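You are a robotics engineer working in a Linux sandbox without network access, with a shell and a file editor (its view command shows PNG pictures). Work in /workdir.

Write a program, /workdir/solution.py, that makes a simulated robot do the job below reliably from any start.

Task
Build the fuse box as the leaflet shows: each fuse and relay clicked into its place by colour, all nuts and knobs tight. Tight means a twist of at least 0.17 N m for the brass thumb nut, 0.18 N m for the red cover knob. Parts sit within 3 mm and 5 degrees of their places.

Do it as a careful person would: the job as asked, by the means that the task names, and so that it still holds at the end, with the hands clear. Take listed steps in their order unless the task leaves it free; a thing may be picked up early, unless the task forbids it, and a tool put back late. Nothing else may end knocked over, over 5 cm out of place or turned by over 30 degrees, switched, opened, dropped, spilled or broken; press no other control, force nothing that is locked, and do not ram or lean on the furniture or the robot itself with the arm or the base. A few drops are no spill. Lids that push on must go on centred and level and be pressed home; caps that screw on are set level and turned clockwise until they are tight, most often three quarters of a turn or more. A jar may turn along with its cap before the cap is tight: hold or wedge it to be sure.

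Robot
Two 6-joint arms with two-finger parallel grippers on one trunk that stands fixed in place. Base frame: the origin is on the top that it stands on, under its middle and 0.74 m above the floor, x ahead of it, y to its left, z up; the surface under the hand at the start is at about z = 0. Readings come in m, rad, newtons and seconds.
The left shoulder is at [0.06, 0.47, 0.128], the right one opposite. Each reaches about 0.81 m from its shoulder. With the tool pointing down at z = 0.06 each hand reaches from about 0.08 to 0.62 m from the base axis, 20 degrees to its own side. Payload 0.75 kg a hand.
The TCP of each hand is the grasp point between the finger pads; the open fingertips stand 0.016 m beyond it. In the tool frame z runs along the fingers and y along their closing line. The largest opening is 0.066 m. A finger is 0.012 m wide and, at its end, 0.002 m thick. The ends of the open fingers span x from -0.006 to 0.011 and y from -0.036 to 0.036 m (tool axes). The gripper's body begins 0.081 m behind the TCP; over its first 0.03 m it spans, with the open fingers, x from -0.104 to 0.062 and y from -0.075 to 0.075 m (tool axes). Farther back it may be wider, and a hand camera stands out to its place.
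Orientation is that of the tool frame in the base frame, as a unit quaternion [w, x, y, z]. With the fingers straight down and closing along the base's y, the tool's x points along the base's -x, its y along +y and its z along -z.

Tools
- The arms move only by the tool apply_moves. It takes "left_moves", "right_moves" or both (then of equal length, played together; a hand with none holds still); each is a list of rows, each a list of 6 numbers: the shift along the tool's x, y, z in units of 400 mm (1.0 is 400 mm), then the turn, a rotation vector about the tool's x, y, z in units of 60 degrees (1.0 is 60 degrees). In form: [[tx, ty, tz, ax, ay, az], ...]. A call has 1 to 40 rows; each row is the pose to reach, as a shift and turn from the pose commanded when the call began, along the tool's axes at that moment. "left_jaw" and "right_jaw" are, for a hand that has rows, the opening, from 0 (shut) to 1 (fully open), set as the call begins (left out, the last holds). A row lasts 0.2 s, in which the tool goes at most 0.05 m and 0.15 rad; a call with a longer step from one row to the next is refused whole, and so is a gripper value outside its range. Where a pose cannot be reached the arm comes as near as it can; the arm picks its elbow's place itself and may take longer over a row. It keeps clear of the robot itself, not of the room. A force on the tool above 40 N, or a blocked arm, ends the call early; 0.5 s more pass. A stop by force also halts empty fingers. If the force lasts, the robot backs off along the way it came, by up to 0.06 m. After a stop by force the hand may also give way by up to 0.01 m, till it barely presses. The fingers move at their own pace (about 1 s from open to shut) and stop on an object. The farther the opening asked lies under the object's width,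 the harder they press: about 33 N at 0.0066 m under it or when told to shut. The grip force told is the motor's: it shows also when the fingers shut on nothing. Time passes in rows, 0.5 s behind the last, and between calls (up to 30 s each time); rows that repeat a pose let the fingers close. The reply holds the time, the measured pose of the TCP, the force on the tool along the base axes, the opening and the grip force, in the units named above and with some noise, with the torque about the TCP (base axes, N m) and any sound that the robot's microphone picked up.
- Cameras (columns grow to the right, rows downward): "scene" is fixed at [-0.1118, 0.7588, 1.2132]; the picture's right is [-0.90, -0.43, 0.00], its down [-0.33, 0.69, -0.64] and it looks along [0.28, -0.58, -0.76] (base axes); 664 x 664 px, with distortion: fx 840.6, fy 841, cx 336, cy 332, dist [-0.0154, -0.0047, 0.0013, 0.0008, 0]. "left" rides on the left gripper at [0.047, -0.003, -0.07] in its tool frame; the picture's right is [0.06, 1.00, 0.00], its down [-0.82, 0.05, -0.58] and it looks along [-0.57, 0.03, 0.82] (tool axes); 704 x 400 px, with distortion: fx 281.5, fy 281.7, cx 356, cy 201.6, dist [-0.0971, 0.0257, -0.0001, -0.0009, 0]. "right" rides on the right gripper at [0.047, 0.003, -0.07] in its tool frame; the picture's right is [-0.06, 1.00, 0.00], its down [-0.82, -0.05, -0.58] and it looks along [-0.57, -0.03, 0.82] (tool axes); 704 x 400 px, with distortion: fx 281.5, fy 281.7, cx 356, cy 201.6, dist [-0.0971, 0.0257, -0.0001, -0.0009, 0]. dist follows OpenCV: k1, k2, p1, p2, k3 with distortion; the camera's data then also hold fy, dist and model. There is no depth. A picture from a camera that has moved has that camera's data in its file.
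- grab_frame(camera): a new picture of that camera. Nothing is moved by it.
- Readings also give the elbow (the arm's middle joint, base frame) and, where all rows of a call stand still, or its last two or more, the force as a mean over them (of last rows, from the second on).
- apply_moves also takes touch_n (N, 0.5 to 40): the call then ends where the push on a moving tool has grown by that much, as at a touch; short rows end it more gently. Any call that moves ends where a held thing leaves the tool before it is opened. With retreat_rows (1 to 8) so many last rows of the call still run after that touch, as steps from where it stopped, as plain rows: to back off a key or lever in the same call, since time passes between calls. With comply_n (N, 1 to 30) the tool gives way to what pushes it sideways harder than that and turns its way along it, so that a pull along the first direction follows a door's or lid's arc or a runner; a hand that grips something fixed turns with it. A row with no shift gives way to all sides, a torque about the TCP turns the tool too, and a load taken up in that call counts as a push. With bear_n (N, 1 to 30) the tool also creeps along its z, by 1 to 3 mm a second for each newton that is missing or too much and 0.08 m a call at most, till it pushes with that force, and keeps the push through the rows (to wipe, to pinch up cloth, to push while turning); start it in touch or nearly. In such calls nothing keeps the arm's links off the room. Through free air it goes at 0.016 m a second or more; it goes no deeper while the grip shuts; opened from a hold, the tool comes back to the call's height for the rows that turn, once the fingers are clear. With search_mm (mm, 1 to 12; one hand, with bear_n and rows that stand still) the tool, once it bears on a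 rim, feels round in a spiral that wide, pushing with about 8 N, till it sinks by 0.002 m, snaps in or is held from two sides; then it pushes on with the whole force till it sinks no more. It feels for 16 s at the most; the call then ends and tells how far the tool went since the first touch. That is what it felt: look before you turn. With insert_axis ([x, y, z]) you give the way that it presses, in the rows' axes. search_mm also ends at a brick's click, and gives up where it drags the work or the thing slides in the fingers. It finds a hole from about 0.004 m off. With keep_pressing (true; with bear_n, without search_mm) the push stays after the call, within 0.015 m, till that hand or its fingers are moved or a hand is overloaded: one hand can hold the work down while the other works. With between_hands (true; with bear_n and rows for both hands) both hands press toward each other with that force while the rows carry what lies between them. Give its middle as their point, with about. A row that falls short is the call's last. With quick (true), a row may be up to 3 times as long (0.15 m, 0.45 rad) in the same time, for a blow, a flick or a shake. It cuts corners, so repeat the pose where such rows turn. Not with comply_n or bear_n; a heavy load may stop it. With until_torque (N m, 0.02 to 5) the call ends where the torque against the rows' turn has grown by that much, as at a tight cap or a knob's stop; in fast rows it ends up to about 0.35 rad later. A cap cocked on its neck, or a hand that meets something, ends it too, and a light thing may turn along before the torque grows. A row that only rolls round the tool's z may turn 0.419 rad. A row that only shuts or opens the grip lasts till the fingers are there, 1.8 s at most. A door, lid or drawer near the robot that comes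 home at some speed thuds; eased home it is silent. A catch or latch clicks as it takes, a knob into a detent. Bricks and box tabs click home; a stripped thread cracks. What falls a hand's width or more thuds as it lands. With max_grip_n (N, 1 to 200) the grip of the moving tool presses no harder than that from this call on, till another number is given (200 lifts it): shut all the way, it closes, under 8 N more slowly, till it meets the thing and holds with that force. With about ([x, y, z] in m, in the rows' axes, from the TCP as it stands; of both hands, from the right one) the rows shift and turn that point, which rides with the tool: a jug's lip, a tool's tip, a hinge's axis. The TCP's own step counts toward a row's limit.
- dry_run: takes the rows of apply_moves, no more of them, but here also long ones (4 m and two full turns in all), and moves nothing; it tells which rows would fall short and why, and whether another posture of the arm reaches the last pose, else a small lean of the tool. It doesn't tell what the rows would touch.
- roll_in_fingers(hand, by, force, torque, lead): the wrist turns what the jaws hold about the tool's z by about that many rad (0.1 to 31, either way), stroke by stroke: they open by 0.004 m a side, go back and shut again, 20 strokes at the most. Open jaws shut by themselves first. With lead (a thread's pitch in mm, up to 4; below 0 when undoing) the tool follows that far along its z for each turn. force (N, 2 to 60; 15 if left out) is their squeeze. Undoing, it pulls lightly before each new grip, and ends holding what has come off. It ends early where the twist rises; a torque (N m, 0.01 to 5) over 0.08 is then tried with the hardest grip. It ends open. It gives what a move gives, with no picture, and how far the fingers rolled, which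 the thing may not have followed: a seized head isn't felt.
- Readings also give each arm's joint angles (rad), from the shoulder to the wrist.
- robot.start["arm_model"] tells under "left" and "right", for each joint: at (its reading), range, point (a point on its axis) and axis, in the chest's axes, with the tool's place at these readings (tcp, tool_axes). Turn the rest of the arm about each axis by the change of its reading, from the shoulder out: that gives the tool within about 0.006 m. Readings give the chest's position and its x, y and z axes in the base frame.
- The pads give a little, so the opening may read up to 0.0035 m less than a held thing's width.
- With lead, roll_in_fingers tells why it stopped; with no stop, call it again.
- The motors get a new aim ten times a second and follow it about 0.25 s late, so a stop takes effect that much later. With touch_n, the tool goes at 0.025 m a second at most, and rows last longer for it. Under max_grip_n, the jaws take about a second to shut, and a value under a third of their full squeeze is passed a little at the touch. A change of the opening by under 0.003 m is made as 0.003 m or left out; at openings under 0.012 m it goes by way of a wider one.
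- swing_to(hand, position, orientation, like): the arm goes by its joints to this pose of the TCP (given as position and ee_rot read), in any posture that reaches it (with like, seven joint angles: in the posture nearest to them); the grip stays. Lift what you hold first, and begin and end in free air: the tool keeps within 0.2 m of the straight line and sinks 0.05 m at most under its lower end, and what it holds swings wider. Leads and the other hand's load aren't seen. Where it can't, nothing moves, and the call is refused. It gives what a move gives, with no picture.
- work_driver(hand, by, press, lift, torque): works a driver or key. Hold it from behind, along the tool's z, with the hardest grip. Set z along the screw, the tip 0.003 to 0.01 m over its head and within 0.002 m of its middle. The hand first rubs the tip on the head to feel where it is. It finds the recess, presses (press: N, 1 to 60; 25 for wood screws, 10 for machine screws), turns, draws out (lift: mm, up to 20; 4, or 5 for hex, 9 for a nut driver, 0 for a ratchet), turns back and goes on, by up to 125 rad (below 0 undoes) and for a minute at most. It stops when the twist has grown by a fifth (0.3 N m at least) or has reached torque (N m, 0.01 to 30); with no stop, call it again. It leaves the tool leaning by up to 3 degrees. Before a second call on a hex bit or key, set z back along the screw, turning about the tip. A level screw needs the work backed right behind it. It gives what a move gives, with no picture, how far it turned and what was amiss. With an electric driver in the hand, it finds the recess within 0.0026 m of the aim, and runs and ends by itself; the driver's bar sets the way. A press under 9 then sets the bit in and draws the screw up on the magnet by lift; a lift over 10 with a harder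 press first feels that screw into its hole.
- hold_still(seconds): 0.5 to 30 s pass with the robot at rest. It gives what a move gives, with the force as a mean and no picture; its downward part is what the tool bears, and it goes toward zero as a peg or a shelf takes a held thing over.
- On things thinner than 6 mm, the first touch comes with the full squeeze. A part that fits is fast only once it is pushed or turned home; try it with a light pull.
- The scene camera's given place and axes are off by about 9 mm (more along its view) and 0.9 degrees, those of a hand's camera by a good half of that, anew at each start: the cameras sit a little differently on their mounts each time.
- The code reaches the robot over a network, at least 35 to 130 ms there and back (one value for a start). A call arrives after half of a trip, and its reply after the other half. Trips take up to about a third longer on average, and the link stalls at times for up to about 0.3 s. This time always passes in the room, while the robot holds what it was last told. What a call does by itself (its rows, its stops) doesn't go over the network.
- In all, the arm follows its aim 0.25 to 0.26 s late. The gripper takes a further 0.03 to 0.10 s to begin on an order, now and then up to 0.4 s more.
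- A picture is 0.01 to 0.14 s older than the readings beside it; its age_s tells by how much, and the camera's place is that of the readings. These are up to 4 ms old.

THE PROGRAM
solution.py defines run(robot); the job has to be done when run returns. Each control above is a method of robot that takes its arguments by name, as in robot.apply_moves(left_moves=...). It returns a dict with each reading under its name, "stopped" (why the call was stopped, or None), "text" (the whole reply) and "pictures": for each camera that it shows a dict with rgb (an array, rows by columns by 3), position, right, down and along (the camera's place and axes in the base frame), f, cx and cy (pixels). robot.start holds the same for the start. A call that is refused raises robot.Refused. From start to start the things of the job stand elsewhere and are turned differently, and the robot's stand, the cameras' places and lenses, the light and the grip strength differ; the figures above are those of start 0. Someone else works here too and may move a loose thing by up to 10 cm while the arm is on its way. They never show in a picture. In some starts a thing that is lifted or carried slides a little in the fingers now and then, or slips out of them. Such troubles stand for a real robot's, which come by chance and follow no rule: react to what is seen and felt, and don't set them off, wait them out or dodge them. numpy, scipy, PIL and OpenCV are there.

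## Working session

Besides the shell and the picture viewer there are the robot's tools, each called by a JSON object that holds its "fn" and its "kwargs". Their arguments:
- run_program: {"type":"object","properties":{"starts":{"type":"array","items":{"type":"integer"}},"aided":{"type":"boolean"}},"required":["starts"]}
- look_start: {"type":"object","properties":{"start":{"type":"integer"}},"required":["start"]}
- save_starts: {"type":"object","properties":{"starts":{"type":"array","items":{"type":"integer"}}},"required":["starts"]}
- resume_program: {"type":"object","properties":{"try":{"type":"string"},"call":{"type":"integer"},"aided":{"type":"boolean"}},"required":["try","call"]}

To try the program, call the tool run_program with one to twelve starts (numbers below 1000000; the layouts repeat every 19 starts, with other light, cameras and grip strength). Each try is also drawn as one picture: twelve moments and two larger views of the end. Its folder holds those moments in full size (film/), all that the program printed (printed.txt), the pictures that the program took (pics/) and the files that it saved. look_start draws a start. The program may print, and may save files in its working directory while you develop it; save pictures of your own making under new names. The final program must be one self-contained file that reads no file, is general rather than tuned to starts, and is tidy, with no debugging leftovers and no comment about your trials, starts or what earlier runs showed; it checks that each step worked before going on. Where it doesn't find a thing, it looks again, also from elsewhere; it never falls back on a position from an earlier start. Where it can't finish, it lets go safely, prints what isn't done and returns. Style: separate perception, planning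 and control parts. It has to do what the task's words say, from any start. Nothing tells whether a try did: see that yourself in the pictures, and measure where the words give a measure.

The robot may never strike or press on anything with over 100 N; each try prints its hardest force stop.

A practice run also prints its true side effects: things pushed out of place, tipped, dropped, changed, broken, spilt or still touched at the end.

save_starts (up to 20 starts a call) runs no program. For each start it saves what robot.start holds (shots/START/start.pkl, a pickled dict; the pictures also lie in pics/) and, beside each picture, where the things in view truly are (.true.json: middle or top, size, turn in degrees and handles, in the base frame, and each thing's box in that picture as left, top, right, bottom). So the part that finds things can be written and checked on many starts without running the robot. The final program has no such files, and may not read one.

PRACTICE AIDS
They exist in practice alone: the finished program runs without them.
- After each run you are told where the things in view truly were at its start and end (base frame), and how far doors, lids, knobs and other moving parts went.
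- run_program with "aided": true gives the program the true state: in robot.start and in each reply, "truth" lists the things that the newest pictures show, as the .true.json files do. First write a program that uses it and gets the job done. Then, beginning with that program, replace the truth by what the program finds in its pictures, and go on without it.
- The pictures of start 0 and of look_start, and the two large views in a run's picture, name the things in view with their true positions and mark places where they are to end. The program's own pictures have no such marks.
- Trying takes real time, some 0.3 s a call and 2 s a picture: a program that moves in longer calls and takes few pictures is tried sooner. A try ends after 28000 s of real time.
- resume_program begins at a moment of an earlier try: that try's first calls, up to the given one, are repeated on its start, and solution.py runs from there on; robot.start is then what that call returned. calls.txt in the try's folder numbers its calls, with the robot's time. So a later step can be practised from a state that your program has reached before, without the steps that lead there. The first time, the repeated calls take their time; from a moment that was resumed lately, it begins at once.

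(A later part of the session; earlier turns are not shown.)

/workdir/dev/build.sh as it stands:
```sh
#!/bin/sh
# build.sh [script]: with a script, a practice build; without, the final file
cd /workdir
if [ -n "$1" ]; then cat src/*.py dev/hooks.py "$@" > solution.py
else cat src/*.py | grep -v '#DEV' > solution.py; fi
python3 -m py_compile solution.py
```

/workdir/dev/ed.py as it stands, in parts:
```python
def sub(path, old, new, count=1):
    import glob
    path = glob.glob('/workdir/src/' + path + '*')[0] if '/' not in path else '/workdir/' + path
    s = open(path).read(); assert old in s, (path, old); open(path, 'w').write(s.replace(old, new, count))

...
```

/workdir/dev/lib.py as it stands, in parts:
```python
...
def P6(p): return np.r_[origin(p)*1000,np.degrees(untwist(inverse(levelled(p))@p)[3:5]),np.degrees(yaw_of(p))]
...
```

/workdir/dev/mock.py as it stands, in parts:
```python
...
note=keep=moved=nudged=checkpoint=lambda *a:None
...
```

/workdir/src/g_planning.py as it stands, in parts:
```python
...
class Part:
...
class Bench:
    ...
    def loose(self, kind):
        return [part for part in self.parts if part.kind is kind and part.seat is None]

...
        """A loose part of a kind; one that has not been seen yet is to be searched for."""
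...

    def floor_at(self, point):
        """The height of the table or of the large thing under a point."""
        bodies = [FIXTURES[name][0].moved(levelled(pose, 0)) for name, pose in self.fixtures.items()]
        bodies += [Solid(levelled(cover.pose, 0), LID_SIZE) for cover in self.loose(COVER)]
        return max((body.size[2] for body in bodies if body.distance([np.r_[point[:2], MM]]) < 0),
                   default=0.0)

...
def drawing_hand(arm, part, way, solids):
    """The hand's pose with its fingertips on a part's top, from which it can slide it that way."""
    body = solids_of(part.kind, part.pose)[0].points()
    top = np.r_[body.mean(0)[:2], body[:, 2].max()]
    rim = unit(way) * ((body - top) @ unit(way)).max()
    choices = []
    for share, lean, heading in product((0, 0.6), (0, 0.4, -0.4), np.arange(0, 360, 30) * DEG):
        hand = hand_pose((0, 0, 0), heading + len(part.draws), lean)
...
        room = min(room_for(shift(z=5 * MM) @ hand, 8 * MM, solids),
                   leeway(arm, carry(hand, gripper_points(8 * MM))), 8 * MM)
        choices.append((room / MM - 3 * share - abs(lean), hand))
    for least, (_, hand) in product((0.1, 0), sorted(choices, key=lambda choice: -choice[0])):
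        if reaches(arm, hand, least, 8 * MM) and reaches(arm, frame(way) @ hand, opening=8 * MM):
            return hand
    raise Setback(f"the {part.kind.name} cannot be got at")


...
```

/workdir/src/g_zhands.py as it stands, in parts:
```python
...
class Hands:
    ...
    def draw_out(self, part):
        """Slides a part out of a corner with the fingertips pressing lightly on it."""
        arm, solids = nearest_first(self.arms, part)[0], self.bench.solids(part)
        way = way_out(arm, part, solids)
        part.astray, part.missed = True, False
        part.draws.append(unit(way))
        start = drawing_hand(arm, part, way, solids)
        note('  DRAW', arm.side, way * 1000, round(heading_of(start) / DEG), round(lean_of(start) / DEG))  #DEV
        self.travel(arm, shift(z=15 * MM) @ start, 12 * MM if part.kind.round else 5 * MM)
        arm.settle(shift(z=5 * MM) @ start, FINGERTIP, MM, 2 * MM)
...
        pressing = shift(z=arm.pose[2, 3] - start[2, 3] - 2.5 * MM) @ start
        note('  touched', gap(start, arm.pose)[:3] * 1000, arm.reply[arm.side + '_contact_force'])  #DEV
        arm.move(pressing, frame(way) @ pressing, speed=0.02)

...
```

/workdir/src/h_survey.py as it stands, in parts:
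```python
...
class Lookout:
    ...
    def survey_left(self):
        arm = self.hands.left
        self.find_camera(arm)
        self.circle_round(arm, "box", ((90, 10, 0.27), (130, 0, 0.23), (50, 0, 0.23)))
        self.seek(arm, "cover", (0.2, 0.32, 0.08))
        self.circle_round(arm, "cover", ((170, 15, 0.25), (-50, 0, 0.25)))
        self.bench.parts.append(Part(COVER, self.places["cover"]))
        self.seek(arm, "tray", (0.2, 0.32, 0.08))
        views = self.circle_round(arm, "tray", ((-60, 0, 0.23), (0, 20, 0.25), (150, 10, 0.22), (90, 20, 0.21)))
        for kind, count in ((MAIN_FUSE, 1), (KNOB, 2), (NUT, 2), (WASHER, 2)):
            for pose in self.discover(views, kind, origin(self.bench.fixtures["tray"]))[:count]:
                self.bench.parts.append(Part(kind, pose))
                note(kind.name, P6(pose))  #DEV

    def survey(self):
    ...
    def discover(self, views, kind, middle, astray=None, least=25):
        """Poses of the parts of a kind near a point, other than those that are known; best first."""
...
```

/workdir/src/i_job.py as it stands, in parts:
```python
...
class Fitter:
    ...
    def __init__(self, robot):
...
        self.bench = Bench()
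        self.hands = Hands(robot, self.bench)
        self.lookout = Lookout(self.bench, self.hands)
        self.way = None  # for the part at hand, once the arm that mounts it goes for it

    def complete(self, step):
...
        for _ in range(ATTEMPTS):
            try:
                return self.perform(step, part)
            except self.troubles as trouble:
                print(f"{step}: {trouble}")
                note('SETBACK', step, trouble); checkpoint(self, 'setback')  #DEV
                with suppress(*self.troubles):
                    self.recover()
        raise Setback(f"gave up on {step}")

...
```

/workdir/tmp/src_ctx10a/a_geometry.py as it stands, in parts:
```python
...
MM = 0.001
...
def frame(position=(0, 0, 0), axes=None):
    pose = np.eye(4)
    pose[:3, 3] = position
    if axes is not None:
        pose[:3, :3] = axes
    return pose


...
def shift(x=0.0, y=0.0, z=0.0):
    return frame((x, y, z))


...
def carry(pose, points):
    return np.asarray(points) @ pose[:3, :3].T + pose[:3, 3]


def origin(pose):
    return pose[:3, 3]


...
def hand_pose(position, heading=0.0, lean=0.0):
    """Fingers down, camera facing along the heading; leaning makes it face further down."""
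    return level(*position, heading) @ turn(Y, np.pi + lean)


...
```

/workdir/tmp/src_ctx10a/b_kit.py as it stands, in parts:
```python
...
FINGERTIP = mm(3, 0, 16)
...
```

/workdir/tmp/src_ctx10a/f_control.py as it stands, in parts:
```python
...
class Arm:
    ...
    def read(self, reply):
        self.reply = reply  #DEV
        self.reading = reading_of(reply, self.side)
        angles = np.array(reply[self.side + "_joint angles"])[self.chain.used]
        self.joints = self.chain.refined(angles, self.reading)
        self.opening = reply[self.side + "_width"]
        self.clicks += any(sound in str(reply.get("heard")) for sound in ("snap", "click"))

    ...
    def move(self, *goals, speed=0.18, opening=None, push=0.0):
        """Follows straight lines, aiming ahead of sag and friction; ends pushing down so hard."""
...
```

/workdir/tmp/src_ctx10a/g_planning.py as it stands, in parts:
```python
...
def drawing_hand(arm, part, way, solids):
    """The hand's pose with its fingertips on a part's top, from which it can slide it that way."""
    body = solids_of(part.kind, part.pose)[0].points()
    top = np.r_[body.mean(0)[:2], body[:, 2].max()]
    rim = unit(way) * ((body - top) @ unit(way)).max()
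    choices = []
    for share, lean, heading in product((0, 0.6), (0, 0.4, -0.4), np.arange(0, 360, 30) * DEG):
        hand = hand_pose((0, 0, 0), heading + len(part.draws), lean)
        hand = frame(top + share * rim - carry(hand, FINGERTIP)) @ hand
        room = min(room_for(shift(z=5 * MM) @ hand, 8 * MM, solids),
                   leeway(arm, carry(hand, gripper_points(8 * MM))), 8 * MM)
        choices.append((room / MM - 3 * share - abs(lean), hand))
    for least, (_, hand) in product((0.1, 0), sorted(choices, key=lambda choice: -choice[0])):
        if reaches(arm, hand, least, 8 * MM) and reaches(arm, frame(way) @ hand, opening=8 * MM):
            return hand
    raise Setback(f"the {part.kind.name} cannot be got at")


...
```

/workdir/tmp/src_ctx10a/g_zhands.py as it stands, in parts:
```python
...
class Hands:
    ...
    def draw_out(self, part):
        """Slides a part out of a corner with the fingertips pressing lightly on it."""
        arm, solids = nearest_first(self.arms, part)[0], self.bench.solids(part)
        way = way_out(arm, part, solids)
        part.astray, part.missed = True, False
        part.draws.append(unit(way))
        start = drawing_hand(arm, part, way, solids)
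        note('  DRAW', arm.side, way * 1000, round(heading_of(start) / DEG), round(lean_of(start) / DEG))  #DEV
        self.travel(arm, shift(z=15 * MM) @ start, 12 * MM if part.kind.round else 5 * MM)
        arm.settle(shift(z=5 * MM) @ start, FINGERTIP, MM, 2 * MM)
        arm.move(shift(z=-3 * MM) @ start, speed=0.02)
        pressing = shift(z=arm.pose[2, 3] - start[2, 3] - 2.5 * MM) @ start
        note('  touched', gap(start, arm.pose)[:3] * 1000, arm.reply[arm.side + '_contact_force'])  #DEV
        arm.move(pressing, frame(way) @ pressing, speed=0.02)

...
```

```bash
cd /workdir; cat src/i_job.py; cat dev/hooks.py exp/full.py
```

```text
# ======================================================================================
# The job: building the box
# ======================================================================================

ATTEMPTS = 8
HANDLINGS = 6  # of a loose part in one attempt
PROBES = 11  # places tried for a hole, before aiming anew
PRESSES = 23, 29, 33, 36  # N
SNUG, TIGHT = 0.12, 0.19  # N m


class Fitter:
    """Fetches, mounts and fastens the parts."""

    def __init__(self, robot):
        self.troubles = Setback, robot.Refused
        self.bench = Bench()
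        self.hands = Hands(robot, self.bench)
        self.lookout = Lookout(self.bench, self.hands)
        self.way = None  # for the part at hand, once the arm that mounts it goes for it

    def complete(self, step):
        part = self.bench.loose(step.kind)[0]
        for _ in range(ATTEMPTS):
            try:
                return self.perform(step, part)
            except self.troubles as trouble:
                print(f"{step}: {trouble}")
                note('SETBACK', step, trouble); checkpoint(self, 'setback')  #DEV
                with suppress(*self.troubles):
                    self.recover()
        raise Setback(f"gave up on {step}")

    def recover(self):
        self.hands.notice_loss()
        arm = self.hands.working
        if not self.hands.part and arm.opening < 0.5 * WIDEST:
            arm.open_to(arm.opening + 6 * MM)
        self.hands.withdraw()
        self.lookout.find_box(arm if self.hands.part else self.hands.right)

    def perform(self, step, part):
        self.hands.notice_loss()
        if self.hands.part and (part.astray or not self.way):
            self.lay_aside()
        if part.seat is None and not self.hands.part:
            self.fetch(step, part)
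        if part.seat is None:
            self.mount(step)
        if step.kind.shape == "nut":
            self.screw(step, part)
        self.hands.withdraw()
        if not part.fast:
            self.check(step, part)
        if not part.fast and step.kind.shape == "block":
            self.press_home(part)

    def check(self, step, part):
        """Makes sure that a part shows where it was put."""
        within = {"block": 8 * MM, "nut": 6 * MM}.get(part.kind.shape, 3 * MM)
        seats = [part.seat, *(self.way.seat @ pose for pose in hang_ups(step))]
        seen = self.lookout.see_on_box(self.way.arm, part.kind, seats)
        if seen is None or steps_for(part.seat, seen, within, 5 * DEG) > 1:
            part.pose, part.astray = self.bench.box @ (part.seat if seen is None else seen), seen is None
            part.seat = None
            raise Setback("it does not show in its place")

    def fetch(self, step, part):
        """Gets a part into the hand that will mount it, by way of the table if need be."""
        self.way = None
        for _ in range(HANDLINGS):
            if part.astray:
                self.lookout.search(part)
            try:
                self.advance(step, part)
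            except OutOfReach as trouble:
                note('CORNERED', trouble)  #DEV
                if self.hands.part:
                    raise
                self.hands.draw_out(part)
                self.hands.withdraw()
            if self.hands.part:
                return
        raise Setback("it does not come to lie well")

    def advance(self, step, part):
        """Handles a loose part once: to right it, to pass it to the other arm, or to mount it."""
        hands = self.hands
        if not stands(part):
            self.take_fallen(part)
            arm = hands.working
            if arm is not hands.right or not turns_in_fingers(part.kind, slant_of(hands.hold), arm.opening):
                return self.lay_aside()
            hands.straighten()
            way = best_way([arm], step, Part(part.kind, hands.held_pose), self.bench.box)
        else:
            way = best_way(hands.arms, step, part, self.bench.box)
            if not way.direct:
                self.take(part, *easiest_take(hands.arms, part))
                part.passed = True
                return self.lay_aside()
            note('STEP', step, way.arm.side, np.degrees(way.lean), np.degrees(yaw_of(way.seat)))  #DEV
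            heading = yaw_of(self.bench.box @ way.seat)
            if part.kind.round:
                bearing = way.arm.chain.bearing(origin(part.pose))
                heading = bearing + np.clip(wrapped(heading - bearing), -1, 1)
            self.take(part, way.arm, heading, way.lean)
        self.way = way

    def take(self, part, arm, heading, lean):
        grip, _ = roomiest_grip(arm, part, heading, lean, self.bench.solids(part))
        self.lookout.locate(arm, part, grip)
        self.hands.grasp(arm, part, *roomiest_grip(arm, part, heading_of(grip), lean, self.bench.solids(part)))

    def take_fallen(self, part):
        arm, grip, _ = righting_grip(self.hands.arms, part, self.bench.solids(part))
        self.lookout.locate(arm, part, grip)
        _, grip, opening = righting_grip([arm], part, self.bench.solids(part))
        note('RIGHTING', part.pose[2, :3], arm.side, round(heading_of(grip) / DEG), round(lean_of(grip) / DEG), opening)  #DEV
        self.hands.grasp(arm, part, grip, opening)

    def lay_aside(self):
        """Lays the cover back where it was found, and anything else on a free spot."""
        hands, part = self.hands, self.hands.part
        if part.kind is COVER:
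            return hands.set_down(hands.hand_for(alike(self.lookout.places["cover"], yaw_of(hands.held_pose))))
        place = partial(resting_place, hands.working, hands.arms, part.kind, hands.hold)
        self.lookout.look_over(hands.working, origin(place(self.bench.solids(part))))
        hands.set_down(place(self.bench.solids(part)))
        part.astray |= part.kind.shape == "block" or abs(slant_of(hands.hold)) > 40 * DEG

    def over_seat(self, height, offset=(0, 0, 0)):
        """The hand's pose that holds the part so high over its seat."""
        return self.hands.hand_for(self.bench.box @ self.way.seat @ shift(*offset[:2], height))

    def from_seat(self):
        """The held part's pose in the frame of its seat."""
        return inverse(self.bench.box @ self.way.seat) @ self.hands.held_pose

    def height(self):
        return self.from_seat()[2, 3]

    def see_both(self, view):
        """Sees the held part and the box in one picture; tells whether it is over its place."""
        self.lookout.see_hold(view)
        return self.lookout.see_box(view) and apart(self.from_seat(), shift()) < 4 * MM

    def take_aim(self, step):
        arm, kind = self.way.arm, step.kind
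        hover = 1.2 * kind.size[0] if kind.round else 47 * MM if kind is COVER else 12 * MM
        for attempt in range(4):
            self.hands.travel(arm, self.over_seat(step.entry + hover))
            view = arm.look()
            if self.see_both(view):
                if kind is KNOB:
                    self.lookout.see_pillar(view)
                return
            if attempt == 1:
                self.lookout.find_box(arm)
        raise Setback("its place does not show")

    def mount(self, step):
        self.take_aim(step)
        if step.kind.shape == "nut" and tilt_of(self.hands.hold) > 7 * DEG:
            self.lay_aside()
            raise Setback("it has tipped in the fingers")
        if not self.finds_hole(step):
            if step.kind.shape != "block":
                self.lay_aside()
            raise Setback("it does not go in")
        note('   in', P6(self.from_seat()), self.way.arm.reply[self.way.arm.side + '_contact_force'])  #DEV
        arm, part, seat = self.way.arm, self.hands.part, self.way.seat
        if step.kind.shape == "block":
            part.fast = self.press(self.over_seat(0))
        elif step.kind.shape == "nut":
            seat = seat @ shift(z=step.kind.thread)
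        else:
            arm.move(self.over_seat(MM), speed=0.03)
            note('   down', P6(self.from_seat()), self.way.arm.reply[self.way.arm.side + '_contact_force'])  #DEV
        self.hands.let_go(seat)

    def finds_hole(self, step):
        """Sets the part down at its place and round about, till it goes in."""
        arm, kind, misses = self.way.arm, step.kind, []
        for _ in range(PROBES):
            offset, point = next_probe(misses), carry(self.hands.hold, LID_SIZE[2] * Z * (kind is COVER))
            arm.dip(self.over_seat(step.entry, offset), point, 3 * MM, 0.4 * MM, above=3 * MM + 0.03 * kind.span)
            note('    dipped', P6(self.from_seat()), arm.reply[arm.side + '_contact_force'])  #DEV
            misses.append((offset + origin(self.from_seat())) / 2)
            if self.enters(step, offset, point):
                return True
            note('   miss', P6(self.from_seat()), arm.reply[arm.side + '_contact_force'])  #DEV
            if self.height() > step.entry + 3 * MM:
                break
        return False

    def enters(self, step, offset, point):
        """Lowers the part a little more; tells whether it sank rather than stood on a rim."""
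        arm, kind = self.way.arm, step.kind
        if kind.shape == "block":
            arm.move(self.over_seat(min(self.height(), step.entry) - 1.5 * MM, offset), push=8)
            return self.height() < step.entry - 3 * MM
        sunk = arm.sink(point, carry(arm.pose, point)[2] + step.entry - self.height() - 3.5 * MM - 0.02 * kind.span)
        if sunk and not self.see_both(arm.look()):
            raise Setback("it is off its place")
        if kind.shape == "nut":
            note('    sunk', sunk, P6(self.from_seat()))  #DEV
            arm.move(self.over_seat(self.height() - 2 * MM * sunk, offset), push=4)
            arm.roll(min(1.0, stroke_range(arm)[1]), 1.0, until_torque=SNUG)
            return self.height() < step.entry - 3 * MM
        top = self.height() + kind.span * abs(self.from_seat()[2, 0])
        if sunk and top < step.entry - 2 * MM:
            return True
        if not kind.span:
            self.hands.correct_depth(np.clip(0.5 * (step.entry - top), -MM, MM))
        return False

    def press(self, home):
        """Pushes down harder and harder, till something clicks or the hand is at this pose."""
        arm, clicks = self.way.arm, self.way.arm.clicks
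        for force in PRESSES:
            with suppress(Setback):
                arm.move(shift(z=arm.pose[2, 3] - home[2, 3] - MM) @ home, push=force)
            note('    press', force, arm.reply[arm.side + '_contact_force'], gap(home, arm.pose)[:3] * 1000)  #DEV
            if arm.clicks > clicks or arm.pose[2, 3] < home[2, 3] + MM:
                break
        arm.nudge(np.zeros(6))
        return arm.clicks > clicks

    def press_home(self, part):
        """Presses on a plugged part's top with the shut fingers."""
        arm = self.way.arm
        seat = self.bench.pose_of(part)
        touch = shift(z=part.kind.grip_depth) @ grip_on(part.kind, seat, yaw_of(seat), self.way.lean)
        self.hands.travel(arm, shift(z=20 * MM) @ touch, opening=8 * MM)
        arm.dip(shift(z=10 * MM) @ touch, FINGERTIP, 6 * MM, within=0.6 * MM)
        part.fast = self.press(touch)
        proud = arm.pose[2, 3] - touch[2, 3]
        self.hands.withdraw()
        if not part.fast and proud > 1.5 * MM:
            raise Setback("it does not click in")

    def regrip(self, step, part, tip):
        """Opens, winds the wrist back and takes the nut again; gives the room for a stroke."""
        arm, kind = self.way.arm, part.kind
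        arm.open_to(kind.size[1] + 7 * MM)
        nut = self.bench.pose_of(part)
        if steps_for(arm.pose, grip_on(kind, nut, heading_of(arm.pose)), 8 * MM, 8 * DEG) > 1:
            self.hands.travel(arm, shift(z=15 * MM) @ grip_on(kind, nut, yaw_of(nut)), kind.size[1] + 7 * MM)
        arm.roll(stroke_range(arm)[0], 2.0)
        view = arm.look()
        self.lookout.see_box(view)
        fit = fit_model([view], model_of(kind), self.bench.pose_of(part), spread_of(1, 0.3, 0.3, 1))
        note('  nut', P6(inverse(self.bench.pose_of(part)) @ fit.pose), round(fit.share, 2))  #DEV
        if fit.share < 0.4:
            self.hands.withdraw()
            self.check(step, part)
            self.hands.travel(arm, grip_on(kind, self.bench.pose_of(part), heading_of(view.hand)), kind.size[1] + 7 * MM)
        nut = levelled(fit.pose) if fit.share > 0.55 else self.bench.pose_of(part)
        arm.settle(grip_on(kind, nut, heading_of(arm.pose)) @ frame(ROLL_TIP - tip), tip, within=0.6 * MM)
        arm.shut()
        if not arm.holds(kind):
            raise Setback("the fingers missed it")
        return stroke_range(arm)[1]

    def screw(self, step, part):
        """Runs a nut or knob down, stroke by stroke, till it resists the twist that is asked."""
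        arm, room, torque = self.way.arm, 0.0, TIGHT + 0.02
        while part.seat[2, 3] > step.seat[2] - 4 * MM:
            if room < 0.8:
                room = self.regrip(step, part, ROLL_TIP)
            turned, snug = arm.roll(room, 1.0, until_torque=SNUG)
            room -= turned
            part.seat = part.seat @ shift(z=-step.kind.pitch * max(turned, 0.5) / (2 * np.pi))
            note('  stroke', round(turned, 2), 'z', round(part.seat[2, 3] * 1000, 1), 'tips', carry(inverse(self.bench.pose_of(part)), carry(arm.pose, ROLL_TIP)) * 1000, arm.reply[arm.side + '_moment'], arm.opening)  #DEV
            if not arm.holds(step.kind):
                raise Setback("it has left the fingers")
            if snug:
                self.regrip(step, part, FINGERTIP)
                turned, tight = arm.roll(0.7, 0.2, until_torque=torque)
                note('  tighten', round(turned, 3), tight, arm.opening)  #DEV
                room, torque = 0.0, max(torque - 0.01, TIGHT)
                if tight and part.seat[2, 3] > step.seat[2] + 2.5 * MM:
                    raise Setback("it jams before it is down")
                if tight:
                    part.seat, part.fast = self.way.seat, True
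                    return arm.open_to(step.kind.size[1] + 7 * MM)
        raise Setback("it does not get tight")

    def leave(self):
        """Lays down what is held and takes the hands away."""
        with suppress(*self.troubles):
            self.hands.notice_loss()
            if self.hands.part:
                self.lay_aside()
        with suppress(*self.troubles):
            self.hands.park()


def run(robot):
    fitter, left_to_do = Fitter(robot), list(STEPS)
    try:
        fitter.hands.begin()
        fitter.lookout.survey()
        while left_to_do:
            fitter.complete(left_to_do[0])
            left_to_do.pop(0)
    except fitter.troubles as trouble:
        print(f"Stopped: {trouble}")
    fitter.leave()
    print("Not done: " + ", ".join(map(str, left_to_do)) if left_to_do else "The fuse box is built.")


import sys, pickle, time, os, traceback
np.set_printoptions(precision=2, suppress=True, linewidth=200)
DEV = dict(log=None, calls=0, pics=0, views=[], moves=[], time=0)
def P6(p): return np.r_[origin(p)*1000, np.degrees(untwist(inverse(levelled(p))@p)[3:5]), np.degrees(yaw_of(p))].round(1)
def note(*a):
    if DEV['log'] is None: DEV['log'] = open('log.txt', 'w', buffering=1)
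    print(f"[{DEV['calls']}|p{DEV['pics']}|{DEV['time']:.0f}s]", *a, file=DEV['log'])
def keep(arm, view):
    view.index = DEV['pics']
    with open('views.pkl', 'ab') as f: pickle.dump(dict(index=DEV['pics'], side=arm.side, joints=view.joints, opening=view.opening, hand=view.hand, pose=view.pose, mount=arm.mount, call=DEV['calls']), f)
def moved(arm, path, sense, goal, push):
    with open('moves.pkl', 'ab') as f: pickle.dump(dict(side=arm.side, start=path[0], goal=path[-1], sense=sense, got=arm.joints, miss=gap(goal, arm.pose), push=push, call=DEV['calls'], J=arm.chain.forward(path[-1])[1], n=len(path)), f)
def nudged(arm, before, change):
    with open('nudges.pkl', 'ab') as f: pickle.dump(dict(side=arm.side, before=before, change=change, got=arm.joints, call=DEV['calls'], lag=arm.chain.lag(before), off=False, opening=arm.opening, J=arm.slopes(FINGERTIP)), f)
KNOWN = ('left', 'right', 'taken', 'chest', 'text', 'time', 'stopped', 'truth', 'pictures', 'stops so far', 'arm_model')
class Spy:
    def __init__(s, robot): s._r = robot; s.start = robot.start; s.Refused = robot.Refused; s.truth = robot.start.get('truth')
    def __getattr__(s, name):
        def call(**kw):
            try: r = getattr(s._r, name)(**kw)
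            except s.Refused as e: note('REFUSED', name, e); raise
            DEV['calls'] += 1; DEV['time'] = r.get('time', DEV['time'])
            if r.get('pictures'): DEV['pics'] += 1
            if r.get('truth') and r.get('pictures'):
                s.truth = r['truth']
                with open('truth.pkl', 'ab') as f: pickle.dump((DEV['calls'], DEV['pics'], s.truth), f)
            extra = {k: v for k, v in r.items() if not k.startswith(KNOWN)}
            if extra or r.get('stopped'): note('   <', name, r.get('stopped'), extra)
            return r
        return call
def _register():
    import types
    m = types.ModuleType(Bench.__module__); m.__dict__.update(globals()); sys.modules[Bench.__module__] = m
    return {k.name: k for k in [*FUSES.values(), *RELAYS.values(), MAIN_FUSE, WASHER, NUT, KNOB, COVER]}
def checkpoint(job, name):
    _register()
    class P(pickle.Pickler):
        def persistent_id(s, o): return o.name if isinstance(o, Kind) else 'robot' if isinstance(o, Spy) else 'Refused' if o is getattr(job, 'troubles', (0, 0))[1] and o != 0 else None
    with open(f"cp_{DEV['calls']}.pkl", 'wb') as f: P(f).dump(job)
    note('CHECKPOINT', DEV['calls'], name)
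def restore(robot, data, call):
    import io, base64
    kinds = _register(); DEV['calls'] = call
    class U(pickle.Unpickler):
        def persistent_load(s, i): return robot.Refused if i == 'Refused' else kinds.get(i, robot)
    return U(io.BytesIO(base64.b64decode(data))).load()
def run(robot):
    robot = Spy(robot); F = Fitter(robot); done = 0
    try:
        F.hands.begin(); F.lookout.survey()
        for step in STEPS:
            checkpoint(F, str(step)); F.complete(step); done += 1
    except F.troubles as e: note('STOPPED', e)
    except Exception: note('CRASH', traceback.format_exc()); print('CRASH')
    F.leave(); note('END'); print('done', done, 'time', round(DEV['time']))
ATTEMPTS = 6
```

```bash
cd /workdir; cp -r src tmp/src_ctx10a; cat > dev/p18.py <<'EOF'
from ed import *
# gentler draw
sub('g_z', "arm.move(shift(z=-3 * MM) @ start, speed=0.02)", "arm.move(shift(z=-1.5 * MM) @ start, speed=0.02)")
sub('g_p', "        hand = frame(top + share * rim - carry(hand, FINGERTIP)) @ hand\n",
    "        low_corner = FINGERTIP - np.sign(lean) * 4.5 * MM * X\n        hand = frame(top + share * rim - carry(hand, low_corner)) @ hand\n")
# parts that the survey misses
sub('h_', """            for pose in self.discover(views, kind, origin(self.bench.fixtures["tray"]))[:count]:
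                self.bench.parts.append(Part(kind, pose))
                note(kind.name, P6(pose))  #DEV
""", """            for pose in self.discover(views, kind, origin(self.bench.fixtures["tray"]))[:count]:
                self.bench.parts.append(Part(kind, pose))
                note(kind.name, P6(pose))  #DEV
""")
sub('g_p', """    def floor_at(self, point):""", """    def next_of(self, kind):
        \"\"\"A loose part of a kind; one that has not been seen yet is to be searched for.\"\"\"
        if not self.loose(kind):
            self.parts.append(Part(kind, self.fixtures["tray"], astray=True))
        return self.loose(kind)[0]

    def floor_at(self, point):""")
sub('i_', "part = self.bench.loose(step.kind)[0]", "part = self.bench.next_of(step.kind)")
sub('i_', "self.troubles = Setback, robot.Refused", "self.troubles = Setback, robot.Refused, ValueError, LookupError, cv2.error")
EOF
cd dev && python3 p18.py && cd .. && python3 - <<'EOF'
import numpy as np
exec(open('/workdir/src/a_geometry.py').read()); exec(open('/workdir/src/b_kit.py').read())
for lean in (0.4,-0.4):
    h=hand_pose((0,0,0),0,lean)
    print(lean, carry(h,FINGERTIP)[2], carry(h,FINGERTIP-np.sign(lean)*4.5*MM*X)[2])
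EOF
cat dev/lint.py; cat dev/mock.py | head -120
```

```text
0.4 -0.013568720877120213 -0.01532110341750914
-0.4 -0.015905230930972115 -0.01765761347136104
import ast,re,builtins,collections,symtable,sys
src=open('/workdir/solution.py').read(); T=ast.parse(src)
words=collections.Counter([n.id for n in ast.walk(T) if isinstance(n,ast.Name) and isinstance(n.ctx,ast.Load)]+[n.attr for n in ast.walk(T) if isinstance(n,ast.Attribute) and isinstance(n.ctx,ast.Load)])
top=symtable.symtable(src,'s','exec'); G={s.get_name() for s in top.get_symbols() if s.is_assigned() or s.is_imported() or s.is_namespace()}
print('unused globals',[g for g in G if not words[g]])
print('unused methods',[n.name for n in ast.walk(T) if isinstance(n,ast.FunctionDef) and not words[n.name] and n.name[0]!='_'])
print('unused attrs',{n.attr for n in ast.walk(T) if isinstance(n,ast.Attribute) and isinstance(n.ctx,ast.Store) and not words[n.attr]})
def walk(t):
    for s in t.get_symbols():
        if s.is_global() and s.is_referenced() and s.get_name() not in G and not hasattr(builtins,s.get_name()): print('UNDEFINED',t.get_name(),s.get_name())
        if t.get_type()=='function' and s.is_local() and s.get_name() in G: print('shadow',t.get_name(),s.get_name())
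    for c in t.get_children(): walk(c)
walk(top)
for f in ast.walk(T):
    if isinstance(f,ast.FunctionDef):
        L={n.id for n in ast.walk(f) if isinstance(n,ast.Name) and isinstance(n.ctx,ast.Load)}
        S={n.id for n in ast.walk(f) if isinstance(n,ast.Name) and isinstance(n.ctx,ast.Store)}|{a.arg for a in f.args.args}
        if S-L-{'_','self'}: print('unused local',f.name,S-L-{'_','self'})
n=[len(l) for l in src.split('\n')]; print('lines',len(n),{k:sum(x>k for x in n) for k in (100,105,110,115,120)})
print('no doc',[f.name for f in ast.walk(T) if isinstance(f,(ast.FunctionDef,ast.ClassDef)) and not ast.get_docstring(f) and f.end_lineno-f.lineno>6])
# kinematic dry run of the job logic: perfect vision, no physics
exec(open('/workdir/dev/lib.py').read())
import traceback
note=keep=moved=nudged=checkpoint=lambda *a:None
class Mock:
    class Refused(Exception): pass
    def __init__(s,n):
        s.start=start_of(n); s.t=0; s.calls=0; s.pics=0; s.kind=None; s.turned=0; s.warn=set()
        s.a={h:Arm(s,h) for h in('left','right')}; s.cmd={h:a.reading for h,a in s.a.items()}; s.q={h:a.joints for h,a in s.a.items()}; s.w={h:.066 for h in s.a}
    def reply(s,h,**k):
        c=s.a[h].chain; q=s.q[h]+c.lag(s.q[h])[0]; P=c.forward(q)[0]; x,y,z,w=Rotation.from_matrix(P[:3,:3]).as_quat(); a=np.zeros(7); a[c.used]=q; s.calls+=1
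        return {h+'_position':origin(P),h+'_ee_rot':[w,x,y,z],h+'_joint angles':a,h+'_width':s.w[h],h+'_contact_force':0,h+'_moment':0,h+'_grip_force':0,'stopped':None,'text':'',**k}
    def swing_to(s,hand,position,orientation,like):
        w,x,y,z=orientation; s.cmd[hand]=frame(position,Rotation.from_quat([x,y,z,w]).as_matrix()); c=s.a[hand].chain; s.q[hand]=c.solve(s.cmd[hand],np.array(like)[c.used]); s.t+=1; return s.reply(hand)
    def grab_frame(s,camera): s.pics+=1; return s.start
    def apply_moves(s,**k):
        h='left' if 'left_moves' in k else 'right'; c=s.a[h].chain; last=P0=s.cmd[h]; assert len(k[h+'_moves'])<=40
        F=s.F; w=s.w[h]
        if h+'_jaw' in k: s.w[h]=k[h+'_jaw']*.066 or s.kind.size[1]-.001
        for i,r in enumerate(k[h+'_moves']):
            P=P0@twist(np.array(r)*ROW_UNITS); assert steps_for(last,P,.05,.419 if not np.any(r[:5]) else .15)<=1; last=P; s.q[h]=c.solve(P,s.q[h])
            if (s.q[h]<c.limits[:,0]).any() or (s.q[h]>c.limits[:,1]).any(): s.warn.add(f'limit {h} {np.argmax((s.q[h]<c.limits[:,0])|(s.q[h]>c.limits[:,1]))+1} {s.step}')
            if s.q[h][4]<.2: s.warn.add(f'wrist {h} {s.step}')
            if np.linalg.norm(carry(P,gripper_points(w+np.clip(s.w[h]-w,-.013*i,.013*i)))-c.shoulder*[1,1,0],axis=1).min()<.128: s.warn.add(f'foot {h} {s.step} {[f.name for f in traceback.extract_stack()[3:-3]][-4:]}')
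            if s.kind and i%2==0:
                o=w+np.clip(s.w[h]-w,-.013*i,.013*i); pts=gripper_points(o); pts=pts[pts[:,2]<.012]
                d=clearance(carry(c.forward(s.q[h]+c.lag(s.q[h])[0])[0],pts),F.bench.solids(s.part))
                if d<-.001 and not s.pushing:
                    W=carry(c.forward(s.q[h]+c.lag(s.q[h])[0])[0],pts); so=min(F.bench.solids(s.part),key=lambda o:o.distance(W).min()); j=so.distance(W).argmin()
                    s.warn.add(f'hit {h} {s.step} {[f.name for f in traceback.extract_stack()[3:-3]][-4:]} {(so.size*1000).round()} z{pts[j,2]*1000:.0f} {d*1000:.0f}')
        s.t+=.2*len(k[h+'_moves'])+.6; x={}; s.cmd[h]=last
        if 'until_torque' in k:
            s.turned+=r[5]*ROW_UNITS[5]
            if s.turned>4: x['stopped']='torque'
        r=s.reply(h,heard='snap' if s.pushing else None,**x)
        if x: s.cmd[h]=reading_of(r,h)
        return r
fit_model=lambda views,model,guess,spread:(model(np.array([.1,.1,.2])),Fit(guess,200,1.,np.eye(6)*1e-8))[1]
refine=lambda views,model,pose,guess,spread:Fit(guess,200,1.,np.eye(6)*1e-8)
find_mount=lambda views,told:told
calibrate=lambda S:{s.thing:TRUE[s.thing] for s in S}; calibrate.last=np.zeros(2)
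find_landmark=lambda view,name,scales=1:Fit(TRUE[name],200,1.,np.eye(6)*1e-8)
sort_by_colour=lambda v,p,k:list(k)
find_leaflet=lambda v:level(.44,-.22,0,0)
Lookout.discover=lambda s,views,kind,middle,astray=None:TRUE[kind]
_mv=Arm.move
def mv(s,*g,**k): s.robot.pushing=k.get('push',0)>10; _mv(s,*g,**k); s.robot.pushing=False if not k.get('push') else s.robot.pushing
Arm.move=mv
_tr=Arm.track
def tr(s,goals,speed):
    try: return _tr(s,goals,speed)
    except Setback:
        print([f.name for f in traceback.extract_stack()[1:]],s.side,s.joints,P6(s.pose),[(P6(g),round(s.chain.ease(g),2)) for g in goals]); raise
Arm.track=tr; ATTEMPTS=1
_sc=Fitter.screw
def sc(s,step,part): part.seat=s.way.seat@shift(z=.002); return _sc(s,step,part)
Fitter.screw=sc
for n in map(int,sys.argv[1:]):
    T={t['name']:t for t in truth(n)}; L=lambda t,z=0:level(*t['centre'][:2],z,np.radians(t['yaw']))
    off=round((np.mean([t['centre'][1] for t in truth(n) if 'blade' in t['name']])+.45)/.05)*.05; tray=level(.38,.16+off,0,-np.pi/2)
    TRUE={'box':L(T['fuse box body'])@shift(y=-.034),'cover':L(T['clear cover']),'rack':level(.26,-.45+off,0,-np.pi/2),'tray':tray,MAIN_FUSE:[L(T['main fuse'],.006)@turn(Z,np.pi/2)],
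          WASHER:[tray@frame(p) for p in PEGS],NUT:[tray@shift(-.015,0,.006),tray@shift(-.065,.022,.006)],KNOB:[tray@shift(-.075,-.025,.006),tray@shift(-.107,.02,.006)]}
    r=Mock(n); r.step='survey'; F=r.F=Fitter(r); t0=time.time(); ways=[]
    try:
        F.hands.begin(); F.lookout.survey(); ts=[round(r.t)]
        for st in STEPS:
            r.kind=st.kind; r.turned=0; r.step=str(st); r.part=F.bench.loose(st.kind)[0]; F.complete(st); ts.append(round(r.t)); ways.append(F.way.arm.side[0]+(str(round(-F.way.lean/DEG)) if F.way.lean else ''))
        F.leave()
    except Exception: traceback.print_exc()
    print(n,' '.join(ways),'t',ts[0],np.diff(ts)[[0,1,3,5,10,-3,-2,-1]] if len(ts)>20 else ts,round(r.t),'calls',r.calls,'pics',r.pics,'cpu',round(time.time()-t0),sorted(r.warn),flush=True)
```

```bash
cd /workdir; dev/build.sh; python3 dev/lint.py; awk 'length>105 {print FILENAME": "FNR": "length}' src/*.py | wc -l
```

```text
unused globals ['run']
unused methods ['run']
unused attrs set()
shadow hides side
shadow points side
shadow genexpr size
shadow gripper_points side
shadow leaflet colour
shadow hide polygon
shadow tinted hue
shadow likeness colour
shadow bevelled_box size
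shadow __init__ side
shadow peaks side
shadow genexpr side
shadow propose size
shadow finger_edges side
shadow hide_fingers side
shadow slab_edges size
shadow socket_marks size
shadow propose_box mark
shadow pin_edges size
shadow model index
shadow propose_plate size
shadow margin side
shadow sort_by_colour index
shadow propose_parts index
shadow fits_any_way_up side
shadow __init__ index
shadow reading_of side
shadow __init__ side
shadow send index
shadow track index
shadow move index
shadow roll index
shadow side_grips across
shadow side_grips side
shadow hang_ups side
shadow find_landmark size
shadow find_camera index
shadow seek side
shadow circle_round side
shadow survey leaflet
unused local box_model {'eye'}
unused local cover_edges {'kind'}
lines 2657 {100: 103, 105: 52, 110: 26, 115: 8, 120: 2}
no doc ['solids_of', 'polygon', 'Fit', 'finger_edges', 'hide_fingers', 'fallen_block_edges', 'strap_edges', 'nut_edges', 'Part', 'run', '__init__', '__init__', 'model', '__init__', '__init__', 'send', 'leads_on', 'grasp', 'find_camera', 'record', 'survey_right', 'survey_left', 'complete', 'perform', 'take_aim', 'mount']
70
```

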